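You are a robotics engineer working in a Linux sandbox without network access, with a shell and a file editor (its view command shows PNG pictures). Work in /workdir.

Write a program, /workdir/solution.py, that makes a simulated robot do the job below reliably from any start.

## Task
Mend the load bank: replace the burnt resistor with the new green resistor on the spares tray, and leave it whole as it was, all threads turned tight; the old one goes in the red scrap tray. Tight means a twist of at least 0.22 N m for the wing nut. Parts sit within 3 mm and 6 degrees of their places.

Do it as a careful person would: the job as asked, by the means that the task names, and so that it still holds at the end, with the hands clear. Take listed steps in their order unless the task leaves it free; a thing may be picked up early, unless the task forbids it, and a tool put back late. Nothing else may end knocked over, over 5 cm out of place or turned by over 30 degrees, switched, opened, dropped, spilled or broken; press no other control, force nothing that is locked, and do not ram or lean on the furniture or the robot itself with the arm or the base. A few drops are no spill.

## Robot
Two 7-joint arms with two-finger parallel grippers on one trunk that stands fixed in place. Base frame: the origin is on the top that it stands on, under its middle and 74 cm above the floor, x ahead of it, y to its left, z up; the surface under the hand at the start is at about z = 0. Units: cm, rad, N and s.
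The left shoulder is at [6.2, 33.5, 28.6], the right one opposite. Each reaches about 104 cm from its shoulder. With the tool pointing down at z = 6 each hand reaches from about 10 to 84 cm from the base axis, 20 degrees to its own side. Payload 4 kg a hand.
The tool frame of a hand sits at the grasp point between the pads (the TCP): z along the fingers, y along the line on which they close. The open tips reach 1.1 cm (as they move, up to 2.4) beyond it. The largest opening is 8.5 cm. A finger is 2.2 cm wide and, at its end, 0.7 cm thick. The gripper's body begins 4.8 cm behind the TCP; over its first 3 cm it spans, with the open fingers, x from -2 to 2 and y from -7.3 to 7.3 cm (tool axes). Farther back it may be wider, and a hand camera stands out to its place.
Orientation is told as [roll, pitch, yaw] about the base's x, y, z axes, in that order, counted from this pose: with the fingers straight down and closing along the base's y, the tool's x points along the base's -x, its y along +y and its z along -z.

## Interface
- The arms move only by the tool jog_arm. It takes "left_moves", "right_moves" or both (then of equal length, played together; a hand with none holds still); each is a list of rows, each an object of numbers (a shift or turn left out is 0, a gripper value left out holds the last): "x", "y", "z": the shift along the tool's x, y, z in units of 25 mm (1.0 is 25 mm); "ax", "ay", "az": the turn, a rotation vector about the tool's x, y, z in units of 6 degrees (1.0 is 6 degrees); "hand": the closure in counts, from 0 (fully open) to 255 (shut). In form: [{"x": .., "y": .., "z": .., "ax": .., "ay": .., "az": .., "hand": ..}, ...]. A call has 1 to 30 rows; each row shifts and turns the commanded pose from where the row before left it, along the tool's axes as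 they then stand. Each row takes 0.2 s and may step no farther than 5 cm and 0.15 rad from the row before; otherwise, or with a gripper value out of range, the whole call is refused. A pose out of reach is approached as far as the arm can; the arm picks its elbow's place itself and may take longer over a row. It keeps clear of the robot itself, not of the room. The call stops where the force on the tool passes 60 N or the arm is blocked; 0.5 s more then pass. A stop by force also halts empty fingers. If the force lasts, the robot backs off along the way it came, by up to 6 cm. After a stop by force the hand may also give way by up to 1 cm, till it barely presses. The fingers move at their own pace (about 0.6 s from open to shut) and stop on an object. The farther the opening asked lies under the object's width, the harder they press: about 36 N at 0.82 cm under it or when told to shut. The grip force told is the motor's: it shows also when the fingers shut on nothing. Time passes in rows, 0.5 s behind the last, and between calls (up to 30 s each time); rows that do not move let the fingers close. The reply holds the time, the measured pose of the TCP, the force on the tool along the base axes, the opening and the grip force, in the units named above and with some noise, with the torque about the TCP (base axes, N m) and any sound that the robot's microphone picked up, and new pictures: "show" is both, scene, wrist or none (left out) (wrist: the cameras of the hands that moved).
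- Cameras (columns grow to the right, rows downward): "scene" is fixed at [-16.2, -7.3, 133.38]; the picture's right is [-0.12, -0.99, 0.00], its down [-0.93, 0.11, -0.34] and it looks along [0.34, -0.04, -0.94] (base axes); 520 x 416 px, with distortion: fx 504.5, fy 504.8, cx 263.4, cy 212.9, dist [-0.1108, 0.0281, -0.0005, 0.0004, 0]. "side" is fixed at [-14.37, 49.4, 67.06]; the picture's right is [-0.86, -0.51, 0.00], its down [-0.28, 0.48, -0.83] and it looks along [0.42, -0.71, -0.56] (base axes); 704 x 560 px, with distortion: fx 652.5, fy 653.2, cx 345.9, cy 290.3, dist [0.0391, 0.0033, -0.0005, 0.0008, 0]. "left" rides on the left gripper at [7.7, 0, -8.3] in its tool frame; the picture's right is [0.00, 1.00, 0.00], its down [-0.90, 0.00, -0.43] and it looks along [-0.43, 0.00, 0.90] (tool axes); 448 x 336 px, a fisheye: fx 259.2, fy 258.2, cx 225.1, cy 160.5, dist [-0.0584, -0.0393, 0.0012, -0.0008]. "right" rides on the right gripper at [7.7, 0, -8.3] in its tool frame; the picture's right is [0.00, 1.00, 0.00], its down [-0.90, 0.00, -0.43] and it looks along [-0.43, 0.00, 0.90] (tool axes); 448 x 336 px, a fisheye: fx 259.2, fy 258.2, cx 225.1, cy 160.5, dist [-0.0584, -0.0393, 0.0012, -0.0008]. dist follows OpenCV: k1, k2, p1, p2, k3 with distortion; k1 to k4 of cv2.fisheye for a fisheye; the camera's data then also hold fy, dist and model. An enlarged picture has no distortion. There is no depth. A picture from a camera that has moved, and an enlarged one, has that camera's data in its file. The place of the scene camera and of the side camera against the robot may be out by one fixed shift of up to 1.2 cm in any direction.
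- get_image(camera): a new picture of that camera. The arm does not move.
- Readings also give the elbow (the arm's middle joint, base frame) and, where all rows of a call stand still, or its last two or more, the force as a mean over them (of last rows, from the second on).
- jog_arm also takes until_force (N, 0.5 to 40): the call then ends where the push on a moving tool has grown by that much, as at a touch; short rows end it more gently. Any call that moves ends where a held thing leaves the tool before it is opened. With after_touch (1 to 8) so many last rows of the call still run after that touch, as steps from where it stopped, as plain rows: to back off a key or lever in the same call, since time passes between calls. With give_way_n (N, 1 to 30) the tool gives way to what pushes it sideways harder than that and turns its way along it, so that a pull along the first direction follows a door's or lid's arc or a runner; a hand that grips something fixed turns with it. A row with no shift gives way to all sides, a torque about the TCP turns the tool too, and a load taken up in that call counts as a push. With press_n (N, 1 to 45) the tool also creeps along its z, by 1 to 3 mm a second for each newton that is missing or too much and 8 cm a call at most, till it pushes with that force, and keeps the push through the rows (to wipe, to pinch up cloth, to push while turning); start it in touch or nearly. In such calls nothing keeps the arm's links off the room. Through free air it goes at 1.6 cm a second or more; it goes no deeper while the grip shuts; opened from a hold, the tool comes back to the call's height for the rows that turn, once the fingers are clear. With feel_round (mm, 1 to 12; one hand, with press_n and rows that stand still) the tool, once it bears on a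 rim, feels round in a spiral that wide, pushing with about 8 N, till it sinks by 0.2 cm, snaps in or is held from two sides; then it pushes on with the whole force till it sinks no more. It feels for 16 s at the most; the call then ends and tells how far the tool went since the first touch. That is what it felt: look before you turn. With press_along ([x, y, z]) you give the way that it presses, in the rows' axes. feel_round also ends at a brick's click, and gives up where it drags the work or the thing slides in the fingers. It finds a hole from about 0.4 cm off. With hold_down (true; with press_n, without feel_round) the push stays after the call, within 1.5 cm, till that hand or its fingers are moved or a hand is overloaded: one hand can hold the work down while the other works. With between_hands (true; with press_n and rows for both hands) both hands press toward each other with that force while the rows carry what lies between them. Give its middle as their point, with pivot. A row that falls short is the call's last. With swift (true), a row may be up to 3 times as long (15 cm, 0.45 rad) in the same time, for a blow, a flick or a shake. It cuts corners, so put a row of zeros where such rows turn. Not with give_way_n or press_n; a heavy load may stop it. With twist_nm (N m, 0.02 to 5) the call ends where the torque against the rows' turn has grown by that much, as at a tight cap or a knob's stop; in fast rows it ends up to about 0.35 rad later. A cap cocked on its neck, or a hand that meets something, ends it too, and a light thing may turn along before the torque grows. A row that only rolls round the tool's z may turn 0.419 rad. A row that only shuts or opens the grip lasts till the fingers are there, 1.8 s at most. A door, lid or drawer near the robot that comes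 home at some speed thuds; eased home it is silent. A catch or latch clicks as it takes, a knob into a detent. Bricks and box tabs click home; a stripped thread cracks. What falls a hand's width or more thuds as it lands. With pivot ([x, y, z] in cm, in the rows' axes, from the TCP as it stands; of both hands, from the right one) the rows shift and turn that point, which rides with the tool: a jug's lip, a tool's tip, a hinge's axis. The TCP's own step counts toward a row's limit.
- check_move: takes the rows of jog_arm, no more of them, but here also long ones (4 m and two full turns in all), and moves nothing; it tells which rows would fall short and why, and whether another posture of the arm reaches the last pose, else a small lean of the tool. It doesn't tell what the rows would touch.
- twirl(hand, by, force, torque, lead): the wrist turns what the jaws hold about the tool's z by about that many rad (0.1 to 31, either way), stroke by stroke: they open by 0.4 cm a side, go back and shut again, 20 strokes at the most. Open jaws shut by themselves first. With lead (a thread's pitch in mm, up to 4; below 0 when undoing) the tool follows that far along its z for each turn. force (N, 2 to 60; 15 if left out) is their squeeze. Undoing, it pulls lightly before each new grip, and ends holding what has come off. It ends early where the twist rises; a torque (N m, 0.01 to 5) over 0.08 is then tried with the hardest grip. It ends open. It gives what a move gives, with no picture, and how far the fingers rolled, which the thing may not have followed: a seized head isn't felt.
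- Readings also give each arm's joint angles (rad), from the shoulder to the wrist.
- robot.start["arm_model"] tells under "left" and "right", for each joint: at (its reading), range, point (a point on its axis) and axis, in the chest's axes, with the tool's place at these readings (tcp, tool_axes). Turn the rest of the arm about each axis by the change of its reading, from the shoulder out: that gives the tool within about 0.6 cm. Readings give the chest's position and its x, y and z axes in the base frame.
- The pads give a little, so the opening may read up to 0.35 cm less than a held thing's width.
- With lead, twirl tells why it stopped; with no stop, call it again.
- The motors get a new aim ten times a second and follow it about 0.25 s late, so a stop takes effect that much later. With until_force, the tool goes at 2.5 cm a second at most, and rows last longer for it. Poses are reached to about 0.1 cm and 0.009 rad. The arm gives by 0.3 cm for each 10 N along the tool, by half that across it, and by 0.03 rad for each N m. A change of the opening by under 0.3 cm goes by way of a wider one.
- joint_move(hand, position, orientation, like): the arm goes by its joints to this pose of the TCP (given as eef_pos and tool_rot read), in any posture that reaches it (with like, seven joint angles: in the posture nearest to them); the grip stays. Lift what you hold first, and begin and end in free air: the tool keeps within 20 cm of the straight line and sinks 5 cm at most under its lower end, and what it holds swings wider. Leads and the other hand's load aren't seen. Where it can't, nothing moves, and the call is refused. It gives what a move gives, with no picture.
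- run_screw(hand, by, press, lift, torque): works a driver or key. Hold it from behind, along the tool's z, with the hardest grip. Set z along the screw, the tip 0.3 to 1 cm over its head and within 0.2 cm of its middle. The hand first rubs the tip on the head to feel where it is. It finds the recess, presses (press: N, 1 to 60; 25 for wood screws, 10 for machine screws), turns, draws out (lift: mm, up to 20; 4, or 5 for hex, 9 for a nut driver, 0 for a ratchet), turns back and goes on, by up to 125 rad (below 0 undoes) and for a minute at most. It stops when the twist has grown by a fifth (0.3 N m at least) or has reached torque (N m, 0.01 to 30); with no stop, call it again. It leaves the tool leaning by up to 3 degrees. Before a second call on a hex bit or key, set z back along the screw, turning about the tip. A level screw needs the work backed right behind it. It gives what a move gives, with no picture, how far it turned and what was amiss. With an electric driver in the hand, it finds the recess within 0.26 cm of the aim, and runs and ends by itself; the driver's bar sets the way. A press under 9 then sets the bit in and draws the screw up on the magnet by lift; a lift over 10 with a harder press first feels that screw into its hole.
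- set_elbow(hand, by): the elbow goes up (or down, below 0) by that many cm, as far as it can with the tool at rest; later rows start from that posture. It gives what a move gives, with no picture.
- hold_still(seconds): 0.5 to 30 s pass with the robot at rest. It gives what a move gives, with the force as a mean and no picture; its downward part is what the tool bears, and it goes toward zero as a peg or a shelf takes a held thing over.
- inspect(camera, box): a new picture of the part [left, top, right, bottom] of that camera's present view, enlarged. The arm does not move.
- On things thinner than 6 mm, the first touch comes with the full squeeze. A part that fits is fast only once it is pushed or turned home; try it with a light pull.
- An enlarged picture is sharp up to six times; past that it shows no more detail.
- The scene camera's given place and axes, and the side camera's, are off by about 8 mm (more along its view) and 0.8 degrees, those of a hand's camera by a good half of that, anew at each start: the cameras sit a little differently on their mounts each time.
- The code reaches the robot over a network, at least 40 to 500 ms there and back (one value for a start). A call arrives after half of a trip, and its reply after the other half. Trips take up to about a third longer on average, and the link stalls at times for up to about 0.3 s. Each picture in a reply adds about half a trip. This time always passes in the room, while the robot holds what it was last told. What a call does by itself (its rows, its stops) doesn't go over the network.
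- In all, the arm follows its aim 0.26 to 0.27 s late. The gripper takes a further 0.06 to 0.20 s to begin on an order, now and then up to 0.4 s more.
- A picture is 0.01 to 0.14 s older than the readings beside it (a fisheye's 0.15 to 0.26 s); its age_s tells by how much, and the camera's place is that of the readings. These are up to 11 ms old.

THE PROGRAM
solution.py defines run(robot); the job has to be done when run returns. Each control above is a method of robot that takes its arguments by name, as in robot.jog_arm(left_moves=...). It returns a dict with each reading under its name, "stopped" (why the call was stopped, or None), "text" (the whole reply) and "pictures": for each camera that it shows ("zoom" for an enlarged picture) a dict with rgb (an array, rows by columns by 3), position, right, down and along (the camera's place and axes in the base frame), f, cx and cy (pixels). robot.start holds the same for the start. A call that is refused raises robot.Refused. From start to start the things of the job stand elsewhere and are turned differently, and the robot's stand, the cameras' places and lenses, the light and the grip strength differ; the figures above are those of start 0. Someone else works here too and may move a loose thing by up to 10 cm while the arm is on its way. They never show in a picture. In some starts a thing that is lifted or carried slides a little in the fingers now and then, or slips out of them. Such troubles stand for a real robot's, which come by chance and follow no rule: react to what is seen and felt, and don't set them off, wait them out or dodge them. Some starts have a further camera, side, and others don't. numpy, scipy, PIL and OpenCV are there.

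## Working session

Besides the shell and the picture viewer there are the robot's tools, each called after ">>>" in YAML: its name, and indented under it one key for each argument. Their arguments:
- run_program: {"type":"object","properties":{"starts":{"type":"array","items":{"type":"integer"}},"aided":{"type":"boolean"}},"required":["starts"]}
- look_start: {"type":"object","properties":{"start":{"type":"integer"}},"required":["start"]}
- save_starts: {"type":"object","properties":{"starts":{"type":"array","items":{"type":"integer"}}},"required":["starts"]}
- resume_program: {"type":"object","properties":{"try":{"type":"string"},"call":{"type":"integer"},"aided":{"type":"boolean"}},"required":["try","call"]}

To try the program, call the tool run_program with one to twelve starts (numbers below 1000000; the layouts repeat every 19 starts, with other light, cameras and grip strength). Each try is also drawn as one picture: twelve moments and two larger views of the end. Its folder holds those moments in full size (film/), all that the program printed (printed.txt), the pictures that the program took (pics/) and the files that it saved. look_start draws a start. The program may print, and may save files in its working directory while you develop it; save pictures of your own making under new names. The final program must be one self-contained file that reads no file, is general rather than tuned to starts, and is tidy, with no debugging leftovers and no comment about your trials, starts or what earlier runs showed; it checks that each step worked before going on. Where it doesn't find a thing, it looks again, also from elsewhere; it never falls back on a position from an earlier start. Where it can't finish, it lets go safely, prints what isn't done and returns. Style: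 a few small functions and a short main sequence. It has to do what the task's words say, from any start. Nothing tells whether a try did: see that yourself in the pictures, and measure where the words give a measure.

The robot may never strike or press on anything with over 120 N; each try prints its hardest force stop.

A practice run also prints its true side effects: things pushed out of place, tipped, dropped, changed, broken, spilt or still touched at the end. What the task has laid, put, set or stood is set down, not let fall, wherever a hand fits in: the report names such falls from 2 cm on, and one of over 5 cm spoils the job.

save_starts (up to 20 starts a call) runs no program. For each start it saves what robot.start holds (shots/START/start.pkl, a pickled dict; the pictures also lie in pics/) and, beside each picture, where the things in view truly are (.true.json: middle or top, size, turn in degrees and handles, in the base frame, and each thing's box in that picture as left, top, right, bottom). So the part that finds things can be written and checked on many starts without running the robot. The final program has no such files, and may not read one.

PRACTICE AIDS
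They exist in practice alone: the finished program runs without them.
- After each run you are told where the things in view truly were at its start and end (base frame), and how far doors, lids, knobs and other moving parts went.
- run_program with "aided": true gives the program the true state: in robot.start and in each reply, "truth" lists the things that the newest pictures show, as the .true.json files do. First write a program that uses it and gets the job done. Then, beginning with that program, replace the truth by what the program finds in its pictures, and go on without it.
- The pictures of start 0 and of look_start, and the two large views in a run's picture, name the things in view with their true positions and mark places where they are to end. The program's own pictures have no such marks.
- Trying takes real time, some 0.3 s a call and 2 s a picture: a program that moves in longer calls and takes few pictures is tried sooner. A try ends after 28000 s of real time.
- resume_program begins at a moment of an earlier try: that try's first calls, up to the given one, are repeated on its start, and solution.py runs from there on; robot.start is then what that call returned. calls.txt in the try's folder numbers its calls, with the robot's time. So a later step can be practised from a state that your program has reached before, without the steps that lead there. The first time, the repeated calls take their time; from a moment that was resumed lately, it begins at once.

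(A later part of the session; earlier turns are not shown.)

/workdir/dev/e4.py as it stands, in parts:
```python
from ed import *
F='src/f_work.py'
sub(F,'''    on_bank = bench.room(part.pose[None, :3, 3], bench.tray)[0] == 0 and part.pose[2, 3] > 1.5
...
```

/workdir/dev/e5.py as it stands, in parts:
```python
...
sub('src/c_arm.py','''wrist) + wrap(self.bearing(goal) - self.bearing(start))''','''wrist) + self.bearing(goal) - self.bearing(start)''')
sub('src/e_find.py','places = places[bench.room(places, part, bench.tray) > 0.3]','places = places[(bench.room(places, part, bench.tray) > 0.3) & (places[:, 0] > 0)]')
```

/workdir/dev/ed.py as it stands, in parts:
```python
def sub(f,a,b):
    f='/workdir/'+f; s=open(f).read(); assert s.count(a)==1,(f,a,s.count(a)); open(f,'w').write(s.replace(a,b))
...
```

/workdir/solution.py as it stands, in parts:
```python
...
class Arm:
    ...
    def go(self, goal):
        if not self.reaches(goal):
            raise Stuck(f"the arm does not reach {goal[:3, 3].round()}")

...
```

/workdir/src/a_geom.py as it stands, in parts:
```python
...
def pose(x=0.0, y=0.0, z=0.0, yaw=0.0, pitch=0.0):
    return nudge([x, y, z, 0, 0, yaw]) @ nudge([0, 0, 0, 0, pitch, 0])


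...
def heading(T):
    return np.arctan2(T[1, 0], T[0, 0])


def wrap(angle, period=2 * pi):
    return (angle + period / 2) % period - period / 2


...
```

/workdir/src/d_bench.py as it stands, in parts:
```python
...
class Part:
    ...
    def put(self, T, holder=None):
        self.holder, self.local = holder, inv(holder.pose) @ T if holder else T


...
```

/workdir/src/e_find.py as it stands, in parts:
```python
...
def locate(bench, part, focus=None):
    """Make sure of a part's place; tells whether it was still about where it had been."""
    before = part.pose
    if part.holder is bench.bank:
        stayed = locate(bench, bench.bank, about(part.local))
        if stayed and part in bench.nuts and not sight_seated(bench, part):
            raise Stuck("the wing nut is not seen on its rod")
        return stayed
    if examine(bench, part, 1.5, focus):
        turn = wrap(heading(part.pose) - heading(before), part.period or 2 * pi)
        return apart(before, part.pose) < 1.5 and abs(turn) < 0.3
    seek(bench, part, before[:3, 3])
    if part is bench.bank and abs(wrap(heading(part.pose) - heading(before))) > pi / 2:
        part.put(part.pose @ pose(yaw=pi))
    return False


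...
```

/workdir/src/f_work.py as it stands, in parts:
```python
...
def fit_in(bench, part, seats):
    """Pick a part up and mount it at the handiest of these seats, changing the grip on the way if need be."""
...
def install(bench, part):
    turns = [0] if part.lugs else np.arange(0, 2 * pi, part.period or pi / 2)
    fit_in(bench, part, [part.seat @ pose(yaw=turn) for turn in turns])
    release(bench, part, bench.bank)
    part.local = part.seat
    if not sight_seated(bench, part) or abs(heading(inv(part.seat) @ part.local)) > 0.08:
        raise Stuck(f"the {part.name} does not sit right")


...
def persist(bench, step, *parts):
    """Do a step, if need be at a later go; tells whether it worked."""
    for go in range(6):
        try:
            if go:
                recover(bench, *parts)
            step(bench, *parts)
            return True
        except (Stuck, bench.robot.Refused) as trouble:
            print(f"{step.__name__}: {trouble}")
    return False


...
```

View /workdir/runs/024_start141/film.png

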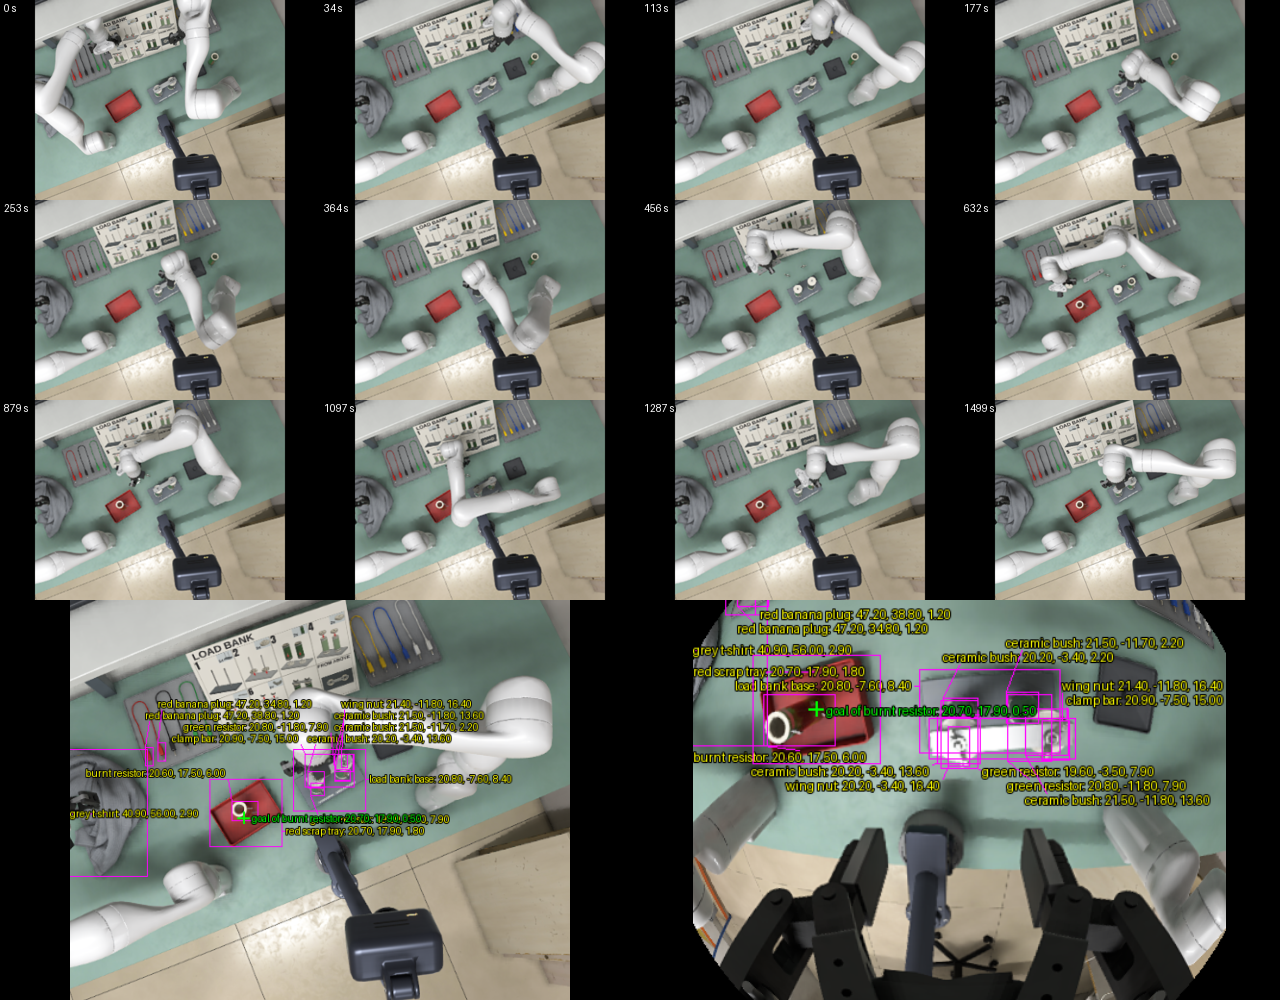

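```bash
cd /workdir && cat > /tmp/e.py <<'E'
import sys; sys.path.insert(0,'dev')
from ed import *
sub('src/f_work.py','''    turns = [0] if part.lugs else np.arange(0, 2 * pi, part.period or pi / 2)
    fit_in(bench, part, [part.seat @ pose(yaw=turn) for turn in turns])
''','''    fit_in(bench, part, [part.seat])
''')
sub('src/e_find.py','''    if part is bench.bank and abs(wrap(heading(part.pose) - heading(before))) > pi / 2:
        part.put(part.pose @ pose(yaw=pi))
    return False
''','''    if not part.lugs and not part.tip:
        turn = heading(inv(before) @ part.pose)
        part.put(part.pose @ pose(yaw=(wrap(turn, part.period) if part.period else 0) - turn))
    return False
''')
E
python3 /tmp/e.py && ./build.sh dev/empty.py; grep -n "heading(part.pose) - heading(before)" src/*.py; sed -n 1,30p dev/t33.py; grep -n "" runs/024_start136/log.txt | sed -n '/STUCK/,+40p' | bash dev/lg.sh | head -70
```

```text
1463 solution.py
src/e_find.py:136:        turn = wrap(heading(part.pose) - heading(before), part.period or 2 * pi)
src/f_work.py:33:        if not locate(bench, part) or abs(wrap(heading(part.pose) - heading(before))) > 0.5:
from vt import *
def show(items,cols=4,size=330):
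    ims=[]
    for r,n in items:
        b,v=vload(r,n); im=overlay(v,None); ims.append(cv2.resize(im,(size,int(size*im.shape[0]/im.shape[1]))))
    save(ims,cols)
if __name__=='__main__':
    a=sys.argv[1:]; show([(f"{x.split(':')[0][:3]}_start{x.split(':')[0][3:]}",int(n)) for x in a for n in x.split(':')[1].split(',')])
472:710.9 STUCK in grasp clamp bar: the fingers do not hold the clamp bar clamp bar [34.5, 1.2, .5] y105.0 t0 load bank [31.2, -13.9, 8.4] y-36.0 t0
473:710.9 > recover clamp bar
474: 712.1 rjog1 [34. 9.02 2.57] y102.8 t[.1 0] F=[.1 -.3 -.1] Mz=-.01 w=4.18 
475: 721.7 rjog41 {'until_force': 15} [33.91 8.92 23.1] y102.8  F=[-.1 -.7 -.1] Mz=0.01 w=4.18 
476:721.7 > install clamp bar
477:721.7 > grasp clamp bar
478: 722.6 rjog1 [33.92 8.91 23.02] y102.8 t[.1 0] F=[0 -.1 -.9] Mz=0.02 w=4.18 
479:722.6 = choose_grip clamp bar -> [0 0 2.55] y0.0  form 0 at [33.99 8.97 0] y102.6  d [0 0 0] y0.0  cpu .3
480: fit v55 recognise n3 seen .35 d [-.13 .42 0] y5.7 
481: fit v55 recognise n3 seen .40 d [-.05 -.11 0] y-4.6 
482:723.9 = examine clamp bar -> False form 0 at [33.99 8.97 0] y102.6  d [0 0 0] y0.0  cpu .8
483:723.9 > seek clamp bar
484: 728.3 rjog4 [33.95 9.02 33.19] y102.5 t[-.1 -.2] F=[0 -.2 .3] Mz=0.01 w=4.18 
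485: 730.4 rjog7 [33.99 9. 32.96] y56.2 t[-.2 -.1] F=[-.5 -.2 .4] Mz=-.02 w=4.18 
486: 734.5 rjog8 [28.05 8.91 33.06] y108.0 t[0 .1] F=[.4 .8 -.1] Mz=-.01 w=4.18 
487: fit v57 recognise n3 seen .29 d [.1 -.04 0] y1.4 
488: fit v57 recognise n3 seen .29 d [.08 .2 0] y-2.1 
489: fit v57 likeness n3 seen .31 d [.02 -.14 -.13] y-.2 t[.8 8.3]
490: fit v57 likeness n3 seen .31 d [-.25 -.43 -1.72] y-.2 t[14.8 8.4]
491: fit v57 likeness n3 seen .31 d [.17 -.43 -1.69] y-.2 t[1.3 8.2]
492: fit v57 likeness n3 seen .30 d [.4 -.4 -1.39] y-.8 t[-9.4 8.7]
493: fit v57 recognise n3 seen .22 d [-.09 -.04 0] y0.6 
494: fit v57 recognise n3 seen .20 d [-.21 -.13 0] y0.9 
495: fit v57 likeness n3 seen .31 d [-.82 -.11 .79] y0.5 t[.5 -7.5]
496: fit v57 likeness n3 seen .31 d [-.3 -.88 -.18] y0.7 t[13.8 8.3]
497: fit v57 likeness n3 seen .29 d [-.74 -.88 -.2] y0.6 t[.5 8.4]
498: fit v57 likeness n3 seen .29 d [-.84 -.89 -.46] y0.6 t[-14.2 8.3]
499:734.5 = identify clamp bar -> False cpu 21.7
500: 757.0 rjog8 [33.95 8.95 32.82] y56.4 t[.2 .2] F=[.3 .4 .4] Mz=0.01 w=4.18 
501: 761.5 rjog3 [34.02 2.04 33.02] y51.2 t[0 -.4] F=[-.5 0 .2] Mz=-.03 w=4.18 
502: 765.8 rjog8 [28.06 1.51 33.13] y103.5 t[-.1 -.1] F=[.4 0 .9] Mz=0.01 w=4.18 
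503: fit v60 recognise n3 seen .65 d [.02 .08 0] y1.3 
504: fit v60 recognise n3 seen .65 d [-.23 .06 0] y1.3 
505: fit v60 likeness n3 seen .85 d [.08 -.14 -.39] y0.0 t[0 5.1]
506: fit v60 likeness n3 seen .85 d [-.21 -.38 -2.] y0.0 t[14.1 5.1]
507: fit v60 likeness n3 seen .85 d [.29 -.38 -1.99] y0.0 t[0 5.1]
508: fit v60 likeness n3 seen .85 d [.77 -.38 -1.86] y0.0 t[-14.1 5.1]
509: fit v60 recognise n3 seen .27 d [-.02 .02 0] y1.0 
510: fit v60 recognise n3 seen .26 d [.22 .04 0] y1.0 
511: fit v60 likeness n3 seen .53 d [-.45 -.21 1.14] y0.2 t[.2 -5.6]
512: fit v60 likeness n3 seen .46 d [-.36 -.86 -.38] y0.2 t[14.2 6.5]
```

```bash
cd /workdir && cat > /tmp/e.py <<'E'
import sys; sys.path.insert(0,'dev')
from ed import *
sub('src/f_work.py','''    """Do a step, if need be at a later go; tells whether it worked."""''','''    """Do a step; after any trouble, recover and have another go. Tells whether it worked."""''')
sub('src/f_work.py','''        except (Stuck, bench.robot.Refused) as trouble:''','''        except Exception as trouble:''')
E
python3 /tmp/e.py && ./build.sh && rm -rf src_v6 && cp -r src src_v6 && grep -n "truth\|open(\"\|pickle" solution.py; tail -45 solution.py
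```

```text
1379 solution.py
    if held and arm.hold:
        lift(bench, held)
        return park(bench, held)
    for part in parts:
        arm.open(part.opening)
    arm.feel(hover(arm.pose), force=15)
    if held:
        find_dropped(bench, held)


def persist(bench, step, *parts):
    """Do a step; after any trouble, recover and have another go. Tells whether it worked."""
    for go in range(6):
        try:
            if go:
                recover(bench, *parts)
            step(bench, *parts)
            return True
        except Exception as trouble:
            print(f"{step.__name__}: {trouble}")
    return False


def withdraw(bench):
    """Set down whatever is still in the hand, at a pinch right where it is, and take the hand up."""
    arm = bench.arm
    if bench.held() and arm.hold and not persist(bench, recover):
        arm.jog(arm.rows(raised(arm.pose, 2), 0.5), until_force=4)
    arm.open(max(arm.read("grip_width"), 5.8))
    arm.jog(arm.rows(raised(arm.pose, CEILING)), until_force=15)


def run(robot):
    bench = Bench(robot)
    first, second = bench.nuts
    steps = [(survey,),
             (set_aside, first), (set_aside, second), (set_aside, bench.bar), (set_aside, bench.bush),
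             (scrap, bench.burnt),
             (install, bench.spare), (install, bench.bush), (install, bench.bar),
             (screw_on, second), (tighten, second), (screw_on, first), (tighten, first), (tighten, second)]
    while steps and persist(bench, *steps[0]):
        steps.pop(0)
    for step, *parts in steps:
        print("not done:", step.__name__, *(part.name for part in parts))
    persist(bench, withdraw)
```

>>> run_program:
  starts: [200,201,202,203,204,205,206,207,208,209,210,211]
  aided: false

```text
start 200: the program ran to its end; ended at 1235 s after 476 calls; force stops 0; side effects: none; picture: runs/025_start200/film.png
truly, at the start (base frame, cm): load bank base middle [25.0, -9.9, 8.4], turned -80.0 degrees; ceramic bush middle [24.3, -5.8, 2.2], turned -80.0 degrees; green resistor middle [23.6, -5.9, 7.9], turned -80.0 degrees; ceramic bush middle [24.3, -5.8, 13.6], turned -80.0 degrees; ceramic bush middle [25.8, -14.0, 2.2], turned -80.0 degrees; green resistor middle [27.3, -31.0, 5.5], turned 1.0 degrees; ceramic bush middle [25.8, -14.0, 13.6], turned -80.0 degrees; clamp bar middle [25.0, -9.9, 15.0], turned -80.0 degrees; wing nut middle [24.3, -5.8, 16.4], turned -80.0 degrees; wing nut middle [25.8, -14.0, 16.4], turned -80.0 degrees; burnt resistor middle [25.1, -14.2, 7.9], turned -80.0 degrees; red scrap tray inside top [21.6, 12.0, 0.5], turned -55.0 degrees; green banana plug middle [47.2, 9.6, 1.2], turned -90.0 degrees; green banana plug middle [47.2, 13.6, 1.2], turned -90.0 degrees; black banana plug middle [47.2, 17.2, 1.2], turned -90.0 degrees; load bank leaflet middle [52.9, -16.1, 13.3], turned -89.0 degrees
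truly, at the end (base frame, cm): load bank base middle [25.0, -9.9, 8.4], turned -80.0 degrees; ceramic bush middle [24.3, -5.8, 2.2], turned -80.0 degrees; green resistor middle [23.6, -5.9, 7.9], turned -80.0 degrees; ceramic bush middle [24.3, -5.8, 13.6], turned -81.0 degrees; ceramic bush middle [25.8, -14.0, 2.2], turned -80.0 degrees; green resistor middle [25.2, -14.1, 7.9], turned -79.0 degrees; ceramic bush middle [25.8, -14.0, 13.6], turned -80.0 degrees; clamp bar middle [25.0, -9.9, 15.0], turned -80.0 degrees; wing nut middle [24.3, -5.8, 16.4], turned 39.0 degrees; wing nut middle [25.7, -14.0, 16.4], turned -34.0 degrees; burnt resistor middle [20.7, 12.6, 6.0], turned -110.0 degrees; red scrap tray inside top [21.6, 12.0, 0.5], turned -55.0 degrees; grey t-shirt middle [40.9, 46.0, 2.9]; red scrap tray middle [21.6, 12.0, 1.8], turned -55.0 degrees; load bank leaflet middle [52.9, -16.1, 13.3], turned -89.0 degrees; red banana plug middle [47.2, 28.8, 1.2], turned -90.0 degrees

start 201: the program ran to its end; ended at 1266 s after 540 calls; force stops 0; side effects: none; picture: runs/025_start201/film.png
truly, at the start (base frame, cm): load bank base middle [21.2, -14.3, 8.4], turned -57.0 degrees; ceramic bush middle [18.9, -10.8, 2.2], turned -57.0 degrees; green resistor middle [18.3, -11.1, 7.9], turned -57.0 degrees; ceramic bush middle [18.9, -10.8, 13.6], turned -57.0 degrees; ceramic bush middle [23.5, -17.8, 2.2], turned -57.0 degrees; green resistor middle [12.9, -41.7, 5.5], turned -13.0 degrees; ceramic bush middle [23.5, -17.8, 13.6], turned -57.0 degrees; clamp bar middle [21.2, -14.3, 15.0], turned -57.0 degrees; wing nut middle [18.9, -10.8, 16.4], turned -57.0 degrees; wing nut middle [23.5, -17.8, 16.4], turned -57.0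 degrees; burnt resistor middle [22.9, -18.2, 7.9], turned -57.0 degrees; red scrap tray inside top [20.8, 9.6, 0.5], turned -121.0 degrees; load bank leaflet middle [53.0, -16.0, 13.3], turned -90.0 degrees; yellow banana plug middle [47.2, -45.6, 1.2], turned -90.0 degrees; blue banana plug middle [47.2, -49.2, 1.2], turned -90.0 degrees; yellow banana plug middle [47.2, -41.6, 1.2], turned -90.0 degrees
truly, at the end (base frame, cm): load bank base middle [21.1, -14.5, 8.4], turned -56.0 degrees; ceramic bush middle [18.8, -11.0, 2.2], turned -56.0 degrees; green resistor middle [18.2, -11.4, 7.9], turned -56.0 degrees; ceramic bush middle [18.8, -11.0, 13.6], turned -56.0 degrees; ceramic bush middle [23.4, -17.9, 2.2], turned -56.0 degrees; green resistor middle [22.8, -18.4, 7.9], turned -57.0 degrees; ceramic bush middle [23.5, -17.9, 13.6], turned -57.0 degrees; clamp bar middle [21.0, -14.4, 15.0], turned -57.0 degrees; wing nut middle [18.8, -11.0, 16.4], turned 10.0 degrees; wing nut middle [23.4, -17.9, 16.4], turned -39.0 degrees; burnt resistor middle [20.6, 9.1, 6.0], turned -19.0 degrees; red scrap tray inside top [20.8, 9.6, 0.5], turned -121.0 degrees; grey t-shirt middle [40.9, 46.0, 2.9]; red scrap tray middle [20.8, 9.6, 1.8], turned -121.0 degrees; load bank leaflet middle [53.0, -16.0, 13.3], turned -90.0 degrees; red banana plug middle [47.2, 28.8, 1.2], turned -90.0 degrees
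install: the new resistor has slid in the fingers

start 202: the program ran to its end; ended at 1154 s after 475 calls; force stops 0; side effects: none; picture: runs/025_start202/film.png
truly, at the start (base frame, cm): load bank base middle [53.7, -59.7, 8.4], turned 4.0 degrees; ceramic bush middle [49.5, -60.0, 2.2], turned 4.0 degrees; green resistor middle [49.5, -60.7, 7.9], turned 4.0 degrees; ceramic bush middle [49.5, -60.0, 13.6], turned 4.0 degrees; ceramic bush middle [57.9, -59.4, 2.2], turned 4.0 degrees; green resistor middle [64.4, -74.8, 5.5], turned 25.0 degrees; ceramic bush middle [57.9, -59.4, 13.6], turned 4.0 degrees; clamp bar middle [53.7, -59.7, 15.0], turned 4.0 degrees; wing nut middle [49.5, -60.0, 16.4], turned 4.0 degrees; wing nut middle [57.9, -59.4, 16.4], turned 4.0 degrees; burnt resistor middle [57.9, -60.1, 7.9], turned 4.0 degrees; red scrap tray inside top [45.0, -36.7, 0.5], turned -24.0 degrees; red patch lead middle [57.2, -3.9, 0.8]; red banana plug middle [48.4, -9.9, 1.2], turned -45.0 degrees; red banana plug middle [51.2, -12.7, 1.2], turned -45.0 degrees; black patch lead middle [62.6, -9.3, 0.8]
truly, at the end (base frame, cm): load bank base middle [53.7, -59.7, 8.4], turned 4.0 degrees; ceramic bush middle [49.5, -60.0, 2.2], turned 4.0 degrees; green resistor middle [49.5, -60.7, 7.9], turned 4.0 degrees; ceramic bush middle [49.5, -60.0, 13.6], turned 4.0 degrees; ceramic bush middle [57.8, -59.4, 2.2], turned 4.0 degrees; green resistor middle [57.9, -60.1, 7.9], turned 5.0 degrees; ceramic bush middle [57.9, -59.3, 13.6], turned 3.0 degrees; clamp bar middle [53.7, -59.7, 15.0], turned 4.0 degrees; wing nut middle [49.5, -60.0, 16.4], turned 121.0 degrees; wing nut middle [57.9, -59.4, 16.4], turned 49.0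 degrees; burnt resistor middle [45.6, -37.2, 6.0], turned 39.0 degrees; red scrap tray inside top [45.0, -36.7, 0.5], turned -24.0 degrees; red scrap tray middle [45.0, -36.7, 1.8], turned -24.0 degrees

start 203: the program ran to its end; ended at 1169 s after 503 calls; force stops 0; side effects: none; picture: runs/025_start203/film.png
truly, at the start (base frame, cm): load bank base middle [24.4, 4.8, 8.4], turned -144.0 degrees; ceramic bush middle [27.8, 7.3, 2.2], turned -144.0 degrees; green resistor middle [27.4, 7.9, 7.9], turned -144.0 degrees; ceramic bush middle [27.8, 7.3, 13.6], turned -144.0 degrees; ceramic bush middle [21.0, 2.4, 2.2], turned -144.0 degrees; green resistor middle [20.4, -12.4, 5.5], turned 107.0 degrees; ceramic bush middle [21.0, 2.4, 13.6], turned -144.0 degrees; clamp bar middle [24.4, 4.8, 15.0], turned -144.0 degrees; wing nut middle [27.8, 7.3, 16.4], turned -144.0 degrees; wing nut middle [21.0, 2.4, 16.4], turned -144.0 degrees; burnt resistor middle [20.6, 2.9, 7.9], turned -144.0 degrees; red scrap tray inside top [23.5, 27.3, 0.5], turned -111.0 degrees; load bank leaflet middle [53.0, -1.0, 13.3], turned -90.0 degrees; black banana plug middle [47.2, 32.2, 1.2], turned -90.0 degrees; green banana plug middle [47.2, 28.6, 1.2], turned -90.0 degrees; black banana plug middle [47.2, 36.2, 1.2], turned -90.0 degrees
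truly, at the end (base frame, cm): load bank base middle [24.4, 4.8, 8.4], turned -144.0 degrees; ceramic bush middle [27.8, 7.3, 2.2], turned -144.0 degrees; green resistor middle [27.4, 7.9, 7.9], turned -144.0 degrees; ceramic bush middle [27.8, 7.3, 13.6], turned -144.0 degrees; ceramic bush middle [21.0, 2.3, 2.2], turned -144.0 degrees; green resistor middle [20.6, 2.9, 7.9], turned -145.0 degrees; ceramic bush middle [21.0, 2.3, 13.6], turned -144.0 degrees; clamp bar middle [24.4, 4.8, 15.0], turned -144.0 degrees; wing nut middle [27.8, 7.3, 16.4], turned 152.0 degrees; wing nut middle [21.0, 2.3, 16.4], turned 96.0 degrees; burnt resistor middle [23.5, 28.2, 6.0], turned 164.0 degrees; red scrap tray inside top [23.5, 27.3, 0.5], turned -111.0 degrees; grey t-shirt middle [40.9, 61.0, 2.9]; load bank leaflet middle [53.0, -1.0, 13.3], turned -90.0 degrees; red banana plug middle [47.2, 43.8, 1.2], turned -90.0 degrees; red banana plug middle [47.2, 39.8, 1.2], turned -90.0 degrees
install: the part slipped out of the fingers

start 204: the program ran to its end; ended at 1233 s after 500 calls; force stops 0; side effects: none; picture: runs/025_start204/film.png
truly, at the start (base frame, cm): load bank base middle [16.3, -12.8, 8.4], turned -95.0 degrees; ceramic bush middle [16.7, -8.6, 2.2], turned -95.0 degrees; green resistor middle [16.0, -8.6, 7.9], turned -95.0 degrees; ceramic bush middle [16.7, -8.6, 13.6], turned -95.0 degrees; ceramic bush middle [16.0, -17.0, 2.2], turned -95.0 degrees; green resistor middle [26.8, -17.2, 5.5], turned -7.0 degrees; ceramic bush middle [16.0, -17.0, 13.6], turned -95.0 degrees; clamp bar middle [16.3, -12.8, 15.0], turned -95.0 degrees; wing nut middle [16.7, -8.6, 16.4], turned -95.0 degrees; wing nut middle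 [16.0, -17.0, 16.4], turned -95.0 degrees; burnt resistor middle [15.3, -16.9, 7.9], turned -95.0 degrees; red scrap tray inside top [19.9, 23.8, 0.5], turned -105.0 degrees; load bank leaflet middle [53.0, -6.0, 13.3], turned -90.0 degrees; blue banana plug middle [47.2, -43.2, 1.2], turned -90.0 degrees; white banana plug middle [47.2, -46.8, 1.2], turned -90.0 degrees; blue banana plug middle [47.2, -39.2, 1.2], turned -90.0 degrees
truly, at the end (base frame, cm): load bank base middle [16.6, -13.0, 8.4], turned -96.0 degrees; ceramic bush middle [17.1, -8.9, 2.2], turned -96.0 degrees; green resistor middle [16.4, -8.8, 7.9], turned -96.0 degrees; ceramic bush middle [17.1, -8.9, 13.6], turned -96.0 degrees; ceramic bush middle [16.2, -17.3, 2.2], turned -96.0 degrees; green resistor middle [15.6, -17.2, 7.9], turned -95.0 degrees; ceramic bush middle [16.3, -17.2, 13.6], turned -96.0 degrees; clamp bar middle [16.7, -13.0, 15.0], turned -96.0 degrees; wing nut middle [17.1, -8.9, 16.4], turned 22.0 degrees; wing nut middle [16.2, -17.2, 16.4], turned -53.0 degrees; burnt resistor middle [19.4, 24.4, 6.0], turned -105.0 degrees; red scrap tray inside top [19.9, 23.8, 0.5], turned -105.0 degrees; grey t-shirt middle [40.9, 56.0, 2.9]; red banana plug middle [47.2, 38.8, 1.2], turned -90.0 degrees; spares tray middle [24.7, -29.6, 1.1], turned -90.0 degrees; red banana plug middle [47.2, 34.8, 1.2], turned -90.0 degrees
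screw_on: the fingers do not hold the wing nut

start 205: the program ran to its end; ended at 1363 s after 538 calls; force stops 0; side effects: none; picture: runs/025_start205/film.png
truly, at the start (base frame, cm): load bank base middle [13.4, -6.8, 8.4], turned -83.0 degrees; ceramic bush middle [12.9, -2.7, 2.2], turned -83.0 degrees; green resistor middle [12.2, -2.8, 7.9], turned -83.0 degrees; ceramic bush middle [12.9, -2.7, 13.6], turned -83.0 degrees; ceramic bush middle [14.0, -11.0, 2.2], turned -83.0 degrees; green resistor middle [31.2, -10.6, 5.5], turned -48.0 degrees; ceramic bush middle [14.0, -11.0, 13.6], turned -83.0 degrees; clamp bar middle [13.4, -6.8, 15.0], turned -83.0 degrees; wing nut middle [12.9, -2.7, 16.4], turned -83.0 degrees; wing nut middle [14.0, -11.0, 16.4], turned -83.0 degrees; burnt resistor middle [13.3, -11.1, 7.9], turned -83.0 degrees; red scrap tray inside top [17.7, 17.4, 0.5], turned -111.0 degrees; load bank leaflet middle [53.6, -11.2, 13.3], turned -91.0 degrees; green banana plug middle [47.2, 14.6, 1.2], turned -90.0 degrees; green patch lead middle [57.7, 16.6, 0.8]; green banana plug middle [47.2, 18.6, 1.2], turned -90.0 degrees
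truly, at the end (base frame, cm): load bank base middle [13.4, -6.8, 8.4], turned -83.0 degrees; ceramic bush middle [12.9, -2.7, 2.2], turned -83.0 degrees; green resistor middle [12.2, -2.8, 7.9], turned -83.0 degrees; ceramic bush middle [12.9, -2.7, 13.6], turned -83.0 degrees; ceramic bush middle [14.0, -10.9, 2.2], turned -83.0 degrees; green resistor middle [13.4, -11.1, 7.9], turned -83.0 degrees; ceramic bush middle [14.0, -11.0, 13.6], turned -83.0 degrees; clamp bar middle [13.4, -6.9, 15.0], turned -83.0 degrees; wing nut middle [12.9, -2.7, 16.4], turned 37.0 degrees; wing nut middle [14.0, -11.0, 16.4], turned -46.0 degrees; burnt resistor middle [17.4, 17.1, 6.0], turned -13.0 degrees; red scrap tray inside top [17.7, 17.4, 0.5], turned -111.0 degrees; grey t-shirt middle [40.9, 51.0, 2.9]; red scrap tray middle [17.7, 17.4, 1.8], turned -111.0 degrees; red banana plug middle [47.2, 33.8, 1.2], turned -90.0 degrees; red banana plug middle [47.2, 29.8, 1.2], turned -90.0 degrees
screw_on: the fingers do not hold the wing nut

start 206: the program ran to its end; ended at 1268 s after 506 calls; force stops 0; side effects: none; picture: runs/025_start206/film.png
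truly, at the start (base frame, cm): load bank base middle [16.8, -13.8, 8.4], turned -154.0 degrees; ceramic bush middle [20.5, -12.0, 2.2], turned -154.0 degrees; green resistor middle [20.2, -11.4, 7.9], turned -154.0 degrees; ceramic bush middle [20.5, -12.0, 13.6], turned -154.0 degrees; ceramic bush middle [13.0, -15.7, 2.2], turned -154.0 degrees; green resistor middle [36.6, -32.6, 5.5], turned 74.0 degrees; ceramic bush middle [13.0, -15.7, 13.6], turned -154.0 degrees; clamp bar middle [16.8, -13.8, 15.0], turned -154.0 degrees; wing nut middle [20.5, -12.0, 16.4], turned -154.0 degrees; wing nut middle [13.0, -15.7, 16.4], turned -154.0 degrees; burnt resistor middle [12.7, -15.1, 7.9], turned -154.0 degrees; red scrap tray inside top [23.4, 8.6, 0.5], turned -115.0 degrees; load bank leaflet middle [53.0, -16.0, 13.3], turned -90.0 degrees; green banana plug middle [47.2, 9.6, 1.2], turned -90.0 degrees; yellow banana plug middle [47.2, -45.6, 1.2], turned -90.0 degrees; yellow banana plug middle [47.2, -41.6, 1.2], turned -90.0 degrees
truly, at the end (base frame, cm): load bank base middle [16.8, -13.8, 8.4], turned -154.0 degrees; ceramic bush middle [20.6, -12.0, 2.2], turned -153.0 degrees; green resistor middle [20.2, -11.3, 7.9], turned -153.0 degrees; ceramic bush middle [20.5, -12.0, 13.6], turned -153.0 degrees; ceramic bush middle [13.1, -15.7, 2.2], turned -153.0 degrees; green resistor middle [12.8, -15.2, 7.9], turned -153.0 degrees; ceramic bush middle [13.0, -15.8, 13.6], turned -153.0 degrees; clamp bar middle [16.8, -13.8, 15.0], turned -154.0 degrees; wing nut middle [20.5, -12.0, 16.4], turned 141.0 degrees; wing nut middle [13.0, -15.7, 16.4], turned 47.0 degrees; burnt resistor middle [23.8, 9.4, 6.0], turned 158.0 degrees; red scrap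 tray inside top [23.4, 8.6, 0.5], turned -115.0 degrees; grey t-shirt middle [40.9, 46.0, 2.9]; red scrap tray middle [23.4, 8.6, 1.8], turned -115.0 degrees; load bank leaflet middle [53.0, -16.0, 13.3], turned -90.0 degrees; red banana plug middle [47.2, 28.8, 1.2], turned -90.0 degrees

start 207: the program ran to its end; ended at 1180 s after 465 calls; force stops 0; side effects: none; picture: runs/025_start207/film.png
truly, at the start (base frame, cm): load bank base middle [30.6, -6.5, 8.4], turned -77.0 degrees; ceramic bush middle [29.6, -2.4, 2.2], turned -77.0 degrees; green resistor middle [28.9, -2.6, 7.9], turned -77.0 degrees; ceramic bush middle [29.6, -2.4, 13.6], turned -77.0 degrees; ceramic bush middle [31.5, -10.6, 2.2], turned -77.0 degrees; green resistor middle [18.7, -7.7, 5.5], turned 23.0 degrees; ceramic bush middle [31.5, -10.6, 13.6], turned -77.0 degrees; clamp bar middle [30.6, -6.5, 15.0], turned -77.0 degrees; wing nut middle [29.6, -2.4, 16.4], turned -77.0 degrees; wing nut middle [31.5, -10.6, 16.4], turned -77.0 degrees; burnt resistor middle [30.8, -10.8, 7.9], turned -77.0 degrees; red scrap tray inside top [19.2, 25.8, 0.5], turned -97.0 degrees; green banana plug middle [47.2, 24.6, 1.2], turned -90.0 degrees; load bank leaflet middle [53.0, -1.0, 13.3], turned -90.0 degrees; green banana plug middle [47.2, 28.6, 1.2], turned -90.0 degrees; black banana plug middle [47.2, 32.2, 1.2], turned -90.0 degrees
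truly, at the end (base frame, cm): load bank base middle [30.5, -6.5, 8.4], turned -77.0 degrees; ceramic bush middle [29.6, -2.4, 2.2], turned -77.0 degrees; green resistor middle [28.9, -2.6, 7.9], turned -77.0 degrees; ceramic bush middle [29.6, -2.5, 13.6], turned -77.0 degrees; ceramic bush middle [31.5, -10.7, 2.2], turned -77.0 degrees; green resistor middle [30.9, -10.9, 7.9], turned -77.0 degrees; ceramic bush middle [31.6, -10.6, 13.6], turned -77.0 degrees; clamp bar middle [30.5, -6.5, 15.0], turned -76.0 degrees; wing nut middle [29.6, -2.4, 16.4], turned 41.0 degrees; wing nut middle [31.5, -10.6, 16.4], turned -67.0 degrees; burnt resistor middle [18.5, 26.4, 6.0], turned -104.0 degrees; red scrap tray inside top [19.2, 25.8, 0.5], turned -97.0 degrees; grey t-shirt middle [40.9, 61.0, 2.9]; load bank leaflet middle [53.0, -1.0, 13.3], turned -90.0 degrees; red banana plug middle [47.2, 43.8, 1.2], turned -90.0 degrees; red banana plug middle [47.2, 39.8, 1.2], turned -90.0 degrees

start 208: the program ran to its end; ended at 1339 s after 513 calls; force stops 0; side effects: none; picture: runs/025_start208/film.png
truly, at the start (base frame, cm): load bank base middle [19.4, -16.3, 8.4], turned -114.0 degrees; ceramic bush middle [21.2, -12.5, 2.2], turned -114.0 degrees; green resistor middle [20.5, -12.2, 7.9], turned -114.0 degrees; ceramic bush middle [21.2, -12.5, 13.6], turned -114.0 degrees; ceramic bush middle [17.7, -20.2, 2.2], turned -114.0 degrees; green resistor middle [30.8, -32.0, 5.5], turned 86.0 degrees; ceramic bush middle [17.7, -20.2, 13.6], turned -114.0 degrees; clamp bar middle [19.4, -16.3, 15.0], turned -114.0 degrees; wing nut middle [21.2, -12.5, 16.4], turned -114.0 degrees; wing nut middle [17.7, -20.2, 16.4], turned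 -114.0 degrees; burnt resistor middle [17.1, -19.9, 7.9], turned -114.0 degrees; red scrap tray inside top [18.7, 8.4, 0.5], turned -61.0 degrees; load bank leaflet middle [53.6, -15.8, 13.3], turned -93.0 degrees; green banana plug middle [47.2, 9.6, 1.2], turned -90.0 degrees; green patch lead middle [57.7, 11.6, 0.8]; green banana plug middle [47.2, 13.6, 1.2], turned -90.0 degrees
truly, at the end (base frame, cm): load bank base middle [19.5, -16.3, 8.4], turned -114.0 degrees; ceramic bush middle [21.2, -12.5, 2.2], turned -114.0 degrees; green resistor middle [20.6, -12.2, 7.9], turned -114.0 degrees; ceramic bush middle [21.2, -12.5, 13.6], turned -114.0 degrees; ceramic bush middle [17.8, -20.1, 2.2], turned -114.0 degrees; green resistor middle [17.1, -19.8, 7.9], turned -114.0 degrees; ceramic bush middle [17.8, -20.2, 13.6], turned -113.0 degrees; clamp bar middle [19.5, -16.4, 15.0], turned -114.0 degrees; wing nut middle [21.2, -12.5, 16.4], turned 6.0 degrees; wing nut middle [17.7, -20.1, 16.4], turned -62.0 degrees; burnt resistor middle [18.2, 8.5, 6.0], turned -63.0 degrees; red scrap tray inside top [18.7, 8.4, 0.5], turned -61.0 degrees; grey t-shirt middle [40.9, 46.0, 2.9]; red scrap tray middle [18.7, 8.4, 1.8], turned -61.0 degrees; load bank leaflet middle [53.6, -15.8, 13.3], turned -93.0 degrees; red banana plug middle [47.2, 28.8, 1.2], turned -90.0 degrees
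screw_on: the fingers do not hold the wing nut

start 209: the program ran to its end; ended at 1379 s after 540 calls; force stops 0; side effects: none; picture: runs/025_start209/film.png
truly, at the start (base frame, cm): load bank base middle [27.6, -13.7, 8.4], turned -99.0 degrees; ceramic bush middle [28.3, -9.5, 2.2], turned -99.0 degrees; green resistor middle [27.6, -9.4, 7.9], turned -99.0 degrees; ceramic bush middle [28.3, -9.5, 13.6], turned -99.0 degrees; ceramic bush middle [27.0, -17.8, 2.2], turned -99.0 degrees; green resistor middle [12.4, -42.9, 5.5], turned -81.0 degrees; ceramic bush middle [27.0, -17.8, 13.6], turned -99.0 degrees; clamp bar middle [27.6, -13.7, 15.0], turned -99.0 degrees; wing nut middle [28.3, -9.5, 16.4], turned -99.0 degrees; wing nut middle [27.0, -17.8, 16.4], turned -99.0 degrees; burnt resistor middle [26.3, -17.7, 7.9], turned -99.0 degrees; red scrap tray inside top [21.7, 17.3, 0.5], turned -80.0 degrees; load bank leaflet middle [48.3, -10.9, 13.3], turned -91.0 degrees; green patch lead middle [52.7, 16.6, 0.8]; green banana plug middle [42.2, 14.6, 1.2], turned -90.0 degrees; green banana plug middle [42.2, 18.6, 1.2], turned -90.0 degrees
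truly, at the end (base frame, cm): load bank base middle [27.7, -13.7, 8.4], turned -99.0 degrees; ceramic bush middle [28.3, -9.5, 2.2], turned -99.0 degrees; green resistor middle [27.6, -9.4, 7.9], turned -99.0 degrees; ceramic bush middle [28.3, -9.6, 13.6], turned -99.0 degrees; ceramic bush middle [27.1, -17.8, 2.2], turned -99.0 degrees; green resistor middle [26.5, -17.7, 7.9], turned -99.0 degrees; ceramic bush middle [27.1, -17.8, 13.6], turned -99.0 degrees; clamp bar middle [27.7, -13.7, 15.0], turned -99.0 degrees; wing nut middle [28.3, -9.5, 16.4], turned 17.0 degrees; wing nut middle [27.0, -17.8, 16.4], turned -48.0 degrees; burnt resistor middle [21.5, 16.8, 6.0], turned -18.0 degrees; red scrap tray inside top [21.7, 17.3, 0.5], turned -80.0 degrees; grey t-shirt middle [35.9, 51.0, 2.9]; load bank leaflet middle [48.3, -10.9, 13.3], turned -91.0 degrees; red banana plug middle [42.2, 33.8, 1.2], turned -90.0 degrees; red banana plug middle [42.2, 29.8, 1.2], turned -90.0 degrees
screw_on: the fingers do not hold the wing nut

start 210: the program ran to its end; ended at 1209 s after 508 calls; force stops 0; side effects: none; picture: runs/025_start210/film.png
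truly, at the start (base frame, cm): load bank base middle [22.8, -11.7, 8.4], turned -90.0 degrees; ceramic bush middle [22.8, -7.5, 2.2], turned -90.0 degrees; green resistor middle [22.1, -7.5, 7.9], turned -90.0 degrees; ceramic bush middle [22.8, -7.5, 13.6], turned -90.0 degrees; ceramic bush middle [22.8, -15.9, 2.2], turned -90.0 degrees; green resistor middle [35.0, -48.5, 5.5], turned -18.0 degrees; ceramic bush middle [22.8, -15.9, 13.6], turned -90.0 degrees; clamp bar middle [22.8, -11.7, 15.0], turned -90.0 degrees; wing nut middle [22.8, -7.5, 16.4], turned -90.0 degrees; wing nut middle [22.8, -15.9, 16.4], turned -90.0 degrees; burnt resistor middle [22.1, -15.9, 7.9], turned -90.0 degrees; red scrap tray inside top [19.3, 12.6, 0.5], turned -61.0 degrees; green banana plug middle [47.2, 9.6, 1.2], turned -90.0 degrees; green patch lead middle [57.7, 11.6, 0.8]; load bank leaflet middle [53.0, -16.0, 13.3], turned -90.0 degrees; green banana plug middle [47.2, 13.6, 1.2], turned -90.0 degrees
truly, at the end (base frame, cm): load bank base middle [22.8, -11.7, 8.4], turned -90.0 degrees; ceramic bush middle [22.8, -7.5, 2.2], turned -90.0 degrees; green resistor middle [22.1, -7.5, 7.9], turned -90.0 degrees; ceramic bush middle [22.8, -7.5, 13.6], turned -90.0 degrees; ceramic bush middle [22.8, -15.9, 2.2], turned -90.0 degrees; green resistor middle [22.1, -15.9, 7.9], turned -90.0 degrees; ceramic bush middle [22.9, -15.9, 13.6], turned -121.0 degrees; clamp bar middle [22.9, -11.6, 15.0], turned -90.0 degrees; wing nut middle [22.8, -7.5, 16.4], turned 23.0 degrees; wing nut middle [22.8, -15.9, 16.4], turned -37.0 degrees; burnt resistor middle [18.6, 12.4, 6.0], turned -62.0 degrees; red scrap tray inside top [19.3, 12.6, 0.5], turned -61.0 degrees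; grey t-shirt middle [40.9, 46.0, 2.9]; red scrap tray middle [19.3, 12.6, 1.8], turned -61.0 degrees; load bank leaflet middle [53.0, -16.0, 13.3], turned -90.0 degrees; red banana plug middle [47.2, 28.8, 1.2], turned -90.0 degrees
install: the part slipped out of the fingers

start 211: the program ran to its end; ended at 1511 s after 618 calls; force stops 0; side effects: none; picture: runs/025_start211/film.png
truly, at the start (base frame, cm): load bank base middle [16.3, -12.6, 8.4], turned -135.0 degrees; ceramic bush middle [19.3, -9.6, 2.2], turned -135.0 degrees; green resistor middle [18.8, -9.1, 7.9], turned -135.0 degrees; ceramic bush middle [19.3, -9.6, 13.6], turned -135.0 degrees; ceramic bush middle [13.4, -15.5, 2.2], turned -135.0 degrees; green resistor middle [24.8, -50.1, 5.5], turned -39.0 degrees; ceramic bush middle [13.4, -15.5, 13.6], turned -135.0 degrees; clamp bar middle [16.3, -12.6, 15.0], turned -135.0 degrees; wing nut middle [19.3, -9.6, 16.4], turned -135.0 degrees; wing nut middle [13.4, -15.5, 16.4], turned -135.0 degrees; burnt resistor middle [12.9, -15.1, 7.9], turned -135.0 degrees; red scrap tray inside top [24.7, 13.6, 0.5], turned -105.0 degrees; load bank leaflet middle [52.8, -15.9, 13.3], turned -86.0 degrees; blue banana plug middle [47.2, -53.2, 1.2], turned -90.0 degrees; white banana plug middle [47.2, -56.8, 1.2], turned -90.0 degrees; blue banana plug middle [47.2, -49.2, 1.2], turned -90.0 degrees
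truly, at the end (base frame, cm): load bank base middle [16.3, -12.6, 8.4], turned -135.0 degrees; ceramic bush middle [19.3, -9.6, 2.2], turned -135.0 degrees; green resistor middle [18.8, -9.1, 7.9], turned -135.0 degrees; ceramic bush middle [19.3, -9.5, 13.6], turned -135.0 degrees; ceramic bush middle [13.3, -15.6, 2.2], turned -134.0 degrees; green resistor middle [12.8, -15.1, 7.9], turned -134.0 degrees; ceramic bush middle [13.3, -15.6, 13.6], turned -134.0 degrees; clamp bar middle [16.3, -12.6, 15.0], turned 46.0 degrees; wing nut middle [19.3, -9.6, 16.4], turned 74.0 degrees; wing nut middle [13.4, -15.5, 16.4], turned -174.0 degrees; burnt resistor middle [25.1, 14.2, 6.0], turned 158.0 degrees; red scrap tray inside top [24.7, 13.6, 0.5], turned -105.0 degrees; grey t-shirt middle [40.9, 46.0, 2.9]; red scrap tray middle [24.7, 13.6, 1.8], turned -105.0 degrees; load bank leaflet middle [52.8, -15.9, 13.3], turned -86.0 degrees; red banana plug middle [47.2, 28.8, 1.2], turned -90.0 degrees
install: the part slipped out of the fingers
install: the fingers do not hold the clamp bar
```

```bash
cd /workdir && ls runs/025_start211 runs/025_start211/film && ls runs/025_start211/pics | tail -4 && tail -12 runs/025_start211/calls.txt | cut -c1-220 && for d in runs/025_*; do echo "$d: $(grep -c 'not done' $d/printed.txt) not done; $(cmp -s $d/solution.py solution.py && echo same file)"; done
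```

```text
runs/025_start211:
calls.txt
film
film.png
pics
printed.txt
solution.py

runs/025_start211/film:
00_0s.png
01_39s.png
02_110s.png
03_181s.png
04_262s.png
05_371s.png
06_461s.png
07_636s.png
08_907s.png
09_1133s.png
10_1326s.png
11_1511s.png
654_zoom.json
654_zoom.png
655_zoom.json
655_zoom.png
607 1495.6 s jog_arm
608 1496.4 s jog_arm
609 1497.2 s jog_arm
610 1498.0 s jog_arm
611 1499.1 s hold_still
612 1500.1 s hold_still
613 1501.2 s hold_still
614 1502.3 s hold_still
615 1503.9 s jog_arm
616 1505.1 s jog_arm
617 1506.1 s jog_arm
618 1510.7 s jog_arm
runs/025_start200: 0 not done; same file
runs/025_start201: 0 not done; same file
runs/025_start202: 0 not done; same file
runs/025_start203: 0 not done; same file
runs/025_start204: 0 not done; same file
runs/025_start205: 0 not done; same file
runs/025_start206: 0 not done; same file
runs/025_start207: 0 not done; same file
runs/025_start208: 0 not done; same file
runs/025_start209: 0 not done; same file
runs/025_start210: 0 not done; same file
runs/025_start211: 0 not done; same file
```

```bash
cd /workdir && cat > dev/ends.py <<'E'
import sys,glob,cv2,numpy as np
# the last enlarged picture and the last film frame of each try of a run
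ims=[]
for d in sorted(glob.glob(f'runs/{sys.argv[1]}_*')):
    z=cv2.imread(sorted(glob.glob(d+'/pics/*_zoom.png'),key=lambda f:int(f.split('/')[-1].split('_')[0]))[-1])
    f=cv2.imread(sorted(glob.glob(d+'/film/*.png'))[-1])
    a=cv2.resize(z,(240,240),interpolation=cv2.INTER_AREA); b=cv2.resize(f,(300,240),interpolation=cv2.INTER_AREA)
    im=np.hstack([b,a]); cv2.putText(im,d.split('start')[1],(4,18),0,0.6,(0,255,255),2); ims.append(im)
while len(ims)%3: ims.append(ims[0]*0)
cv2.imwrite('view/a.png',np.vstack([np.hstack(ims[i:i+3]) for i in range(0,len(ims),3)]))
E
python3 dev/ends.py 025
```

```text
(no output)
```

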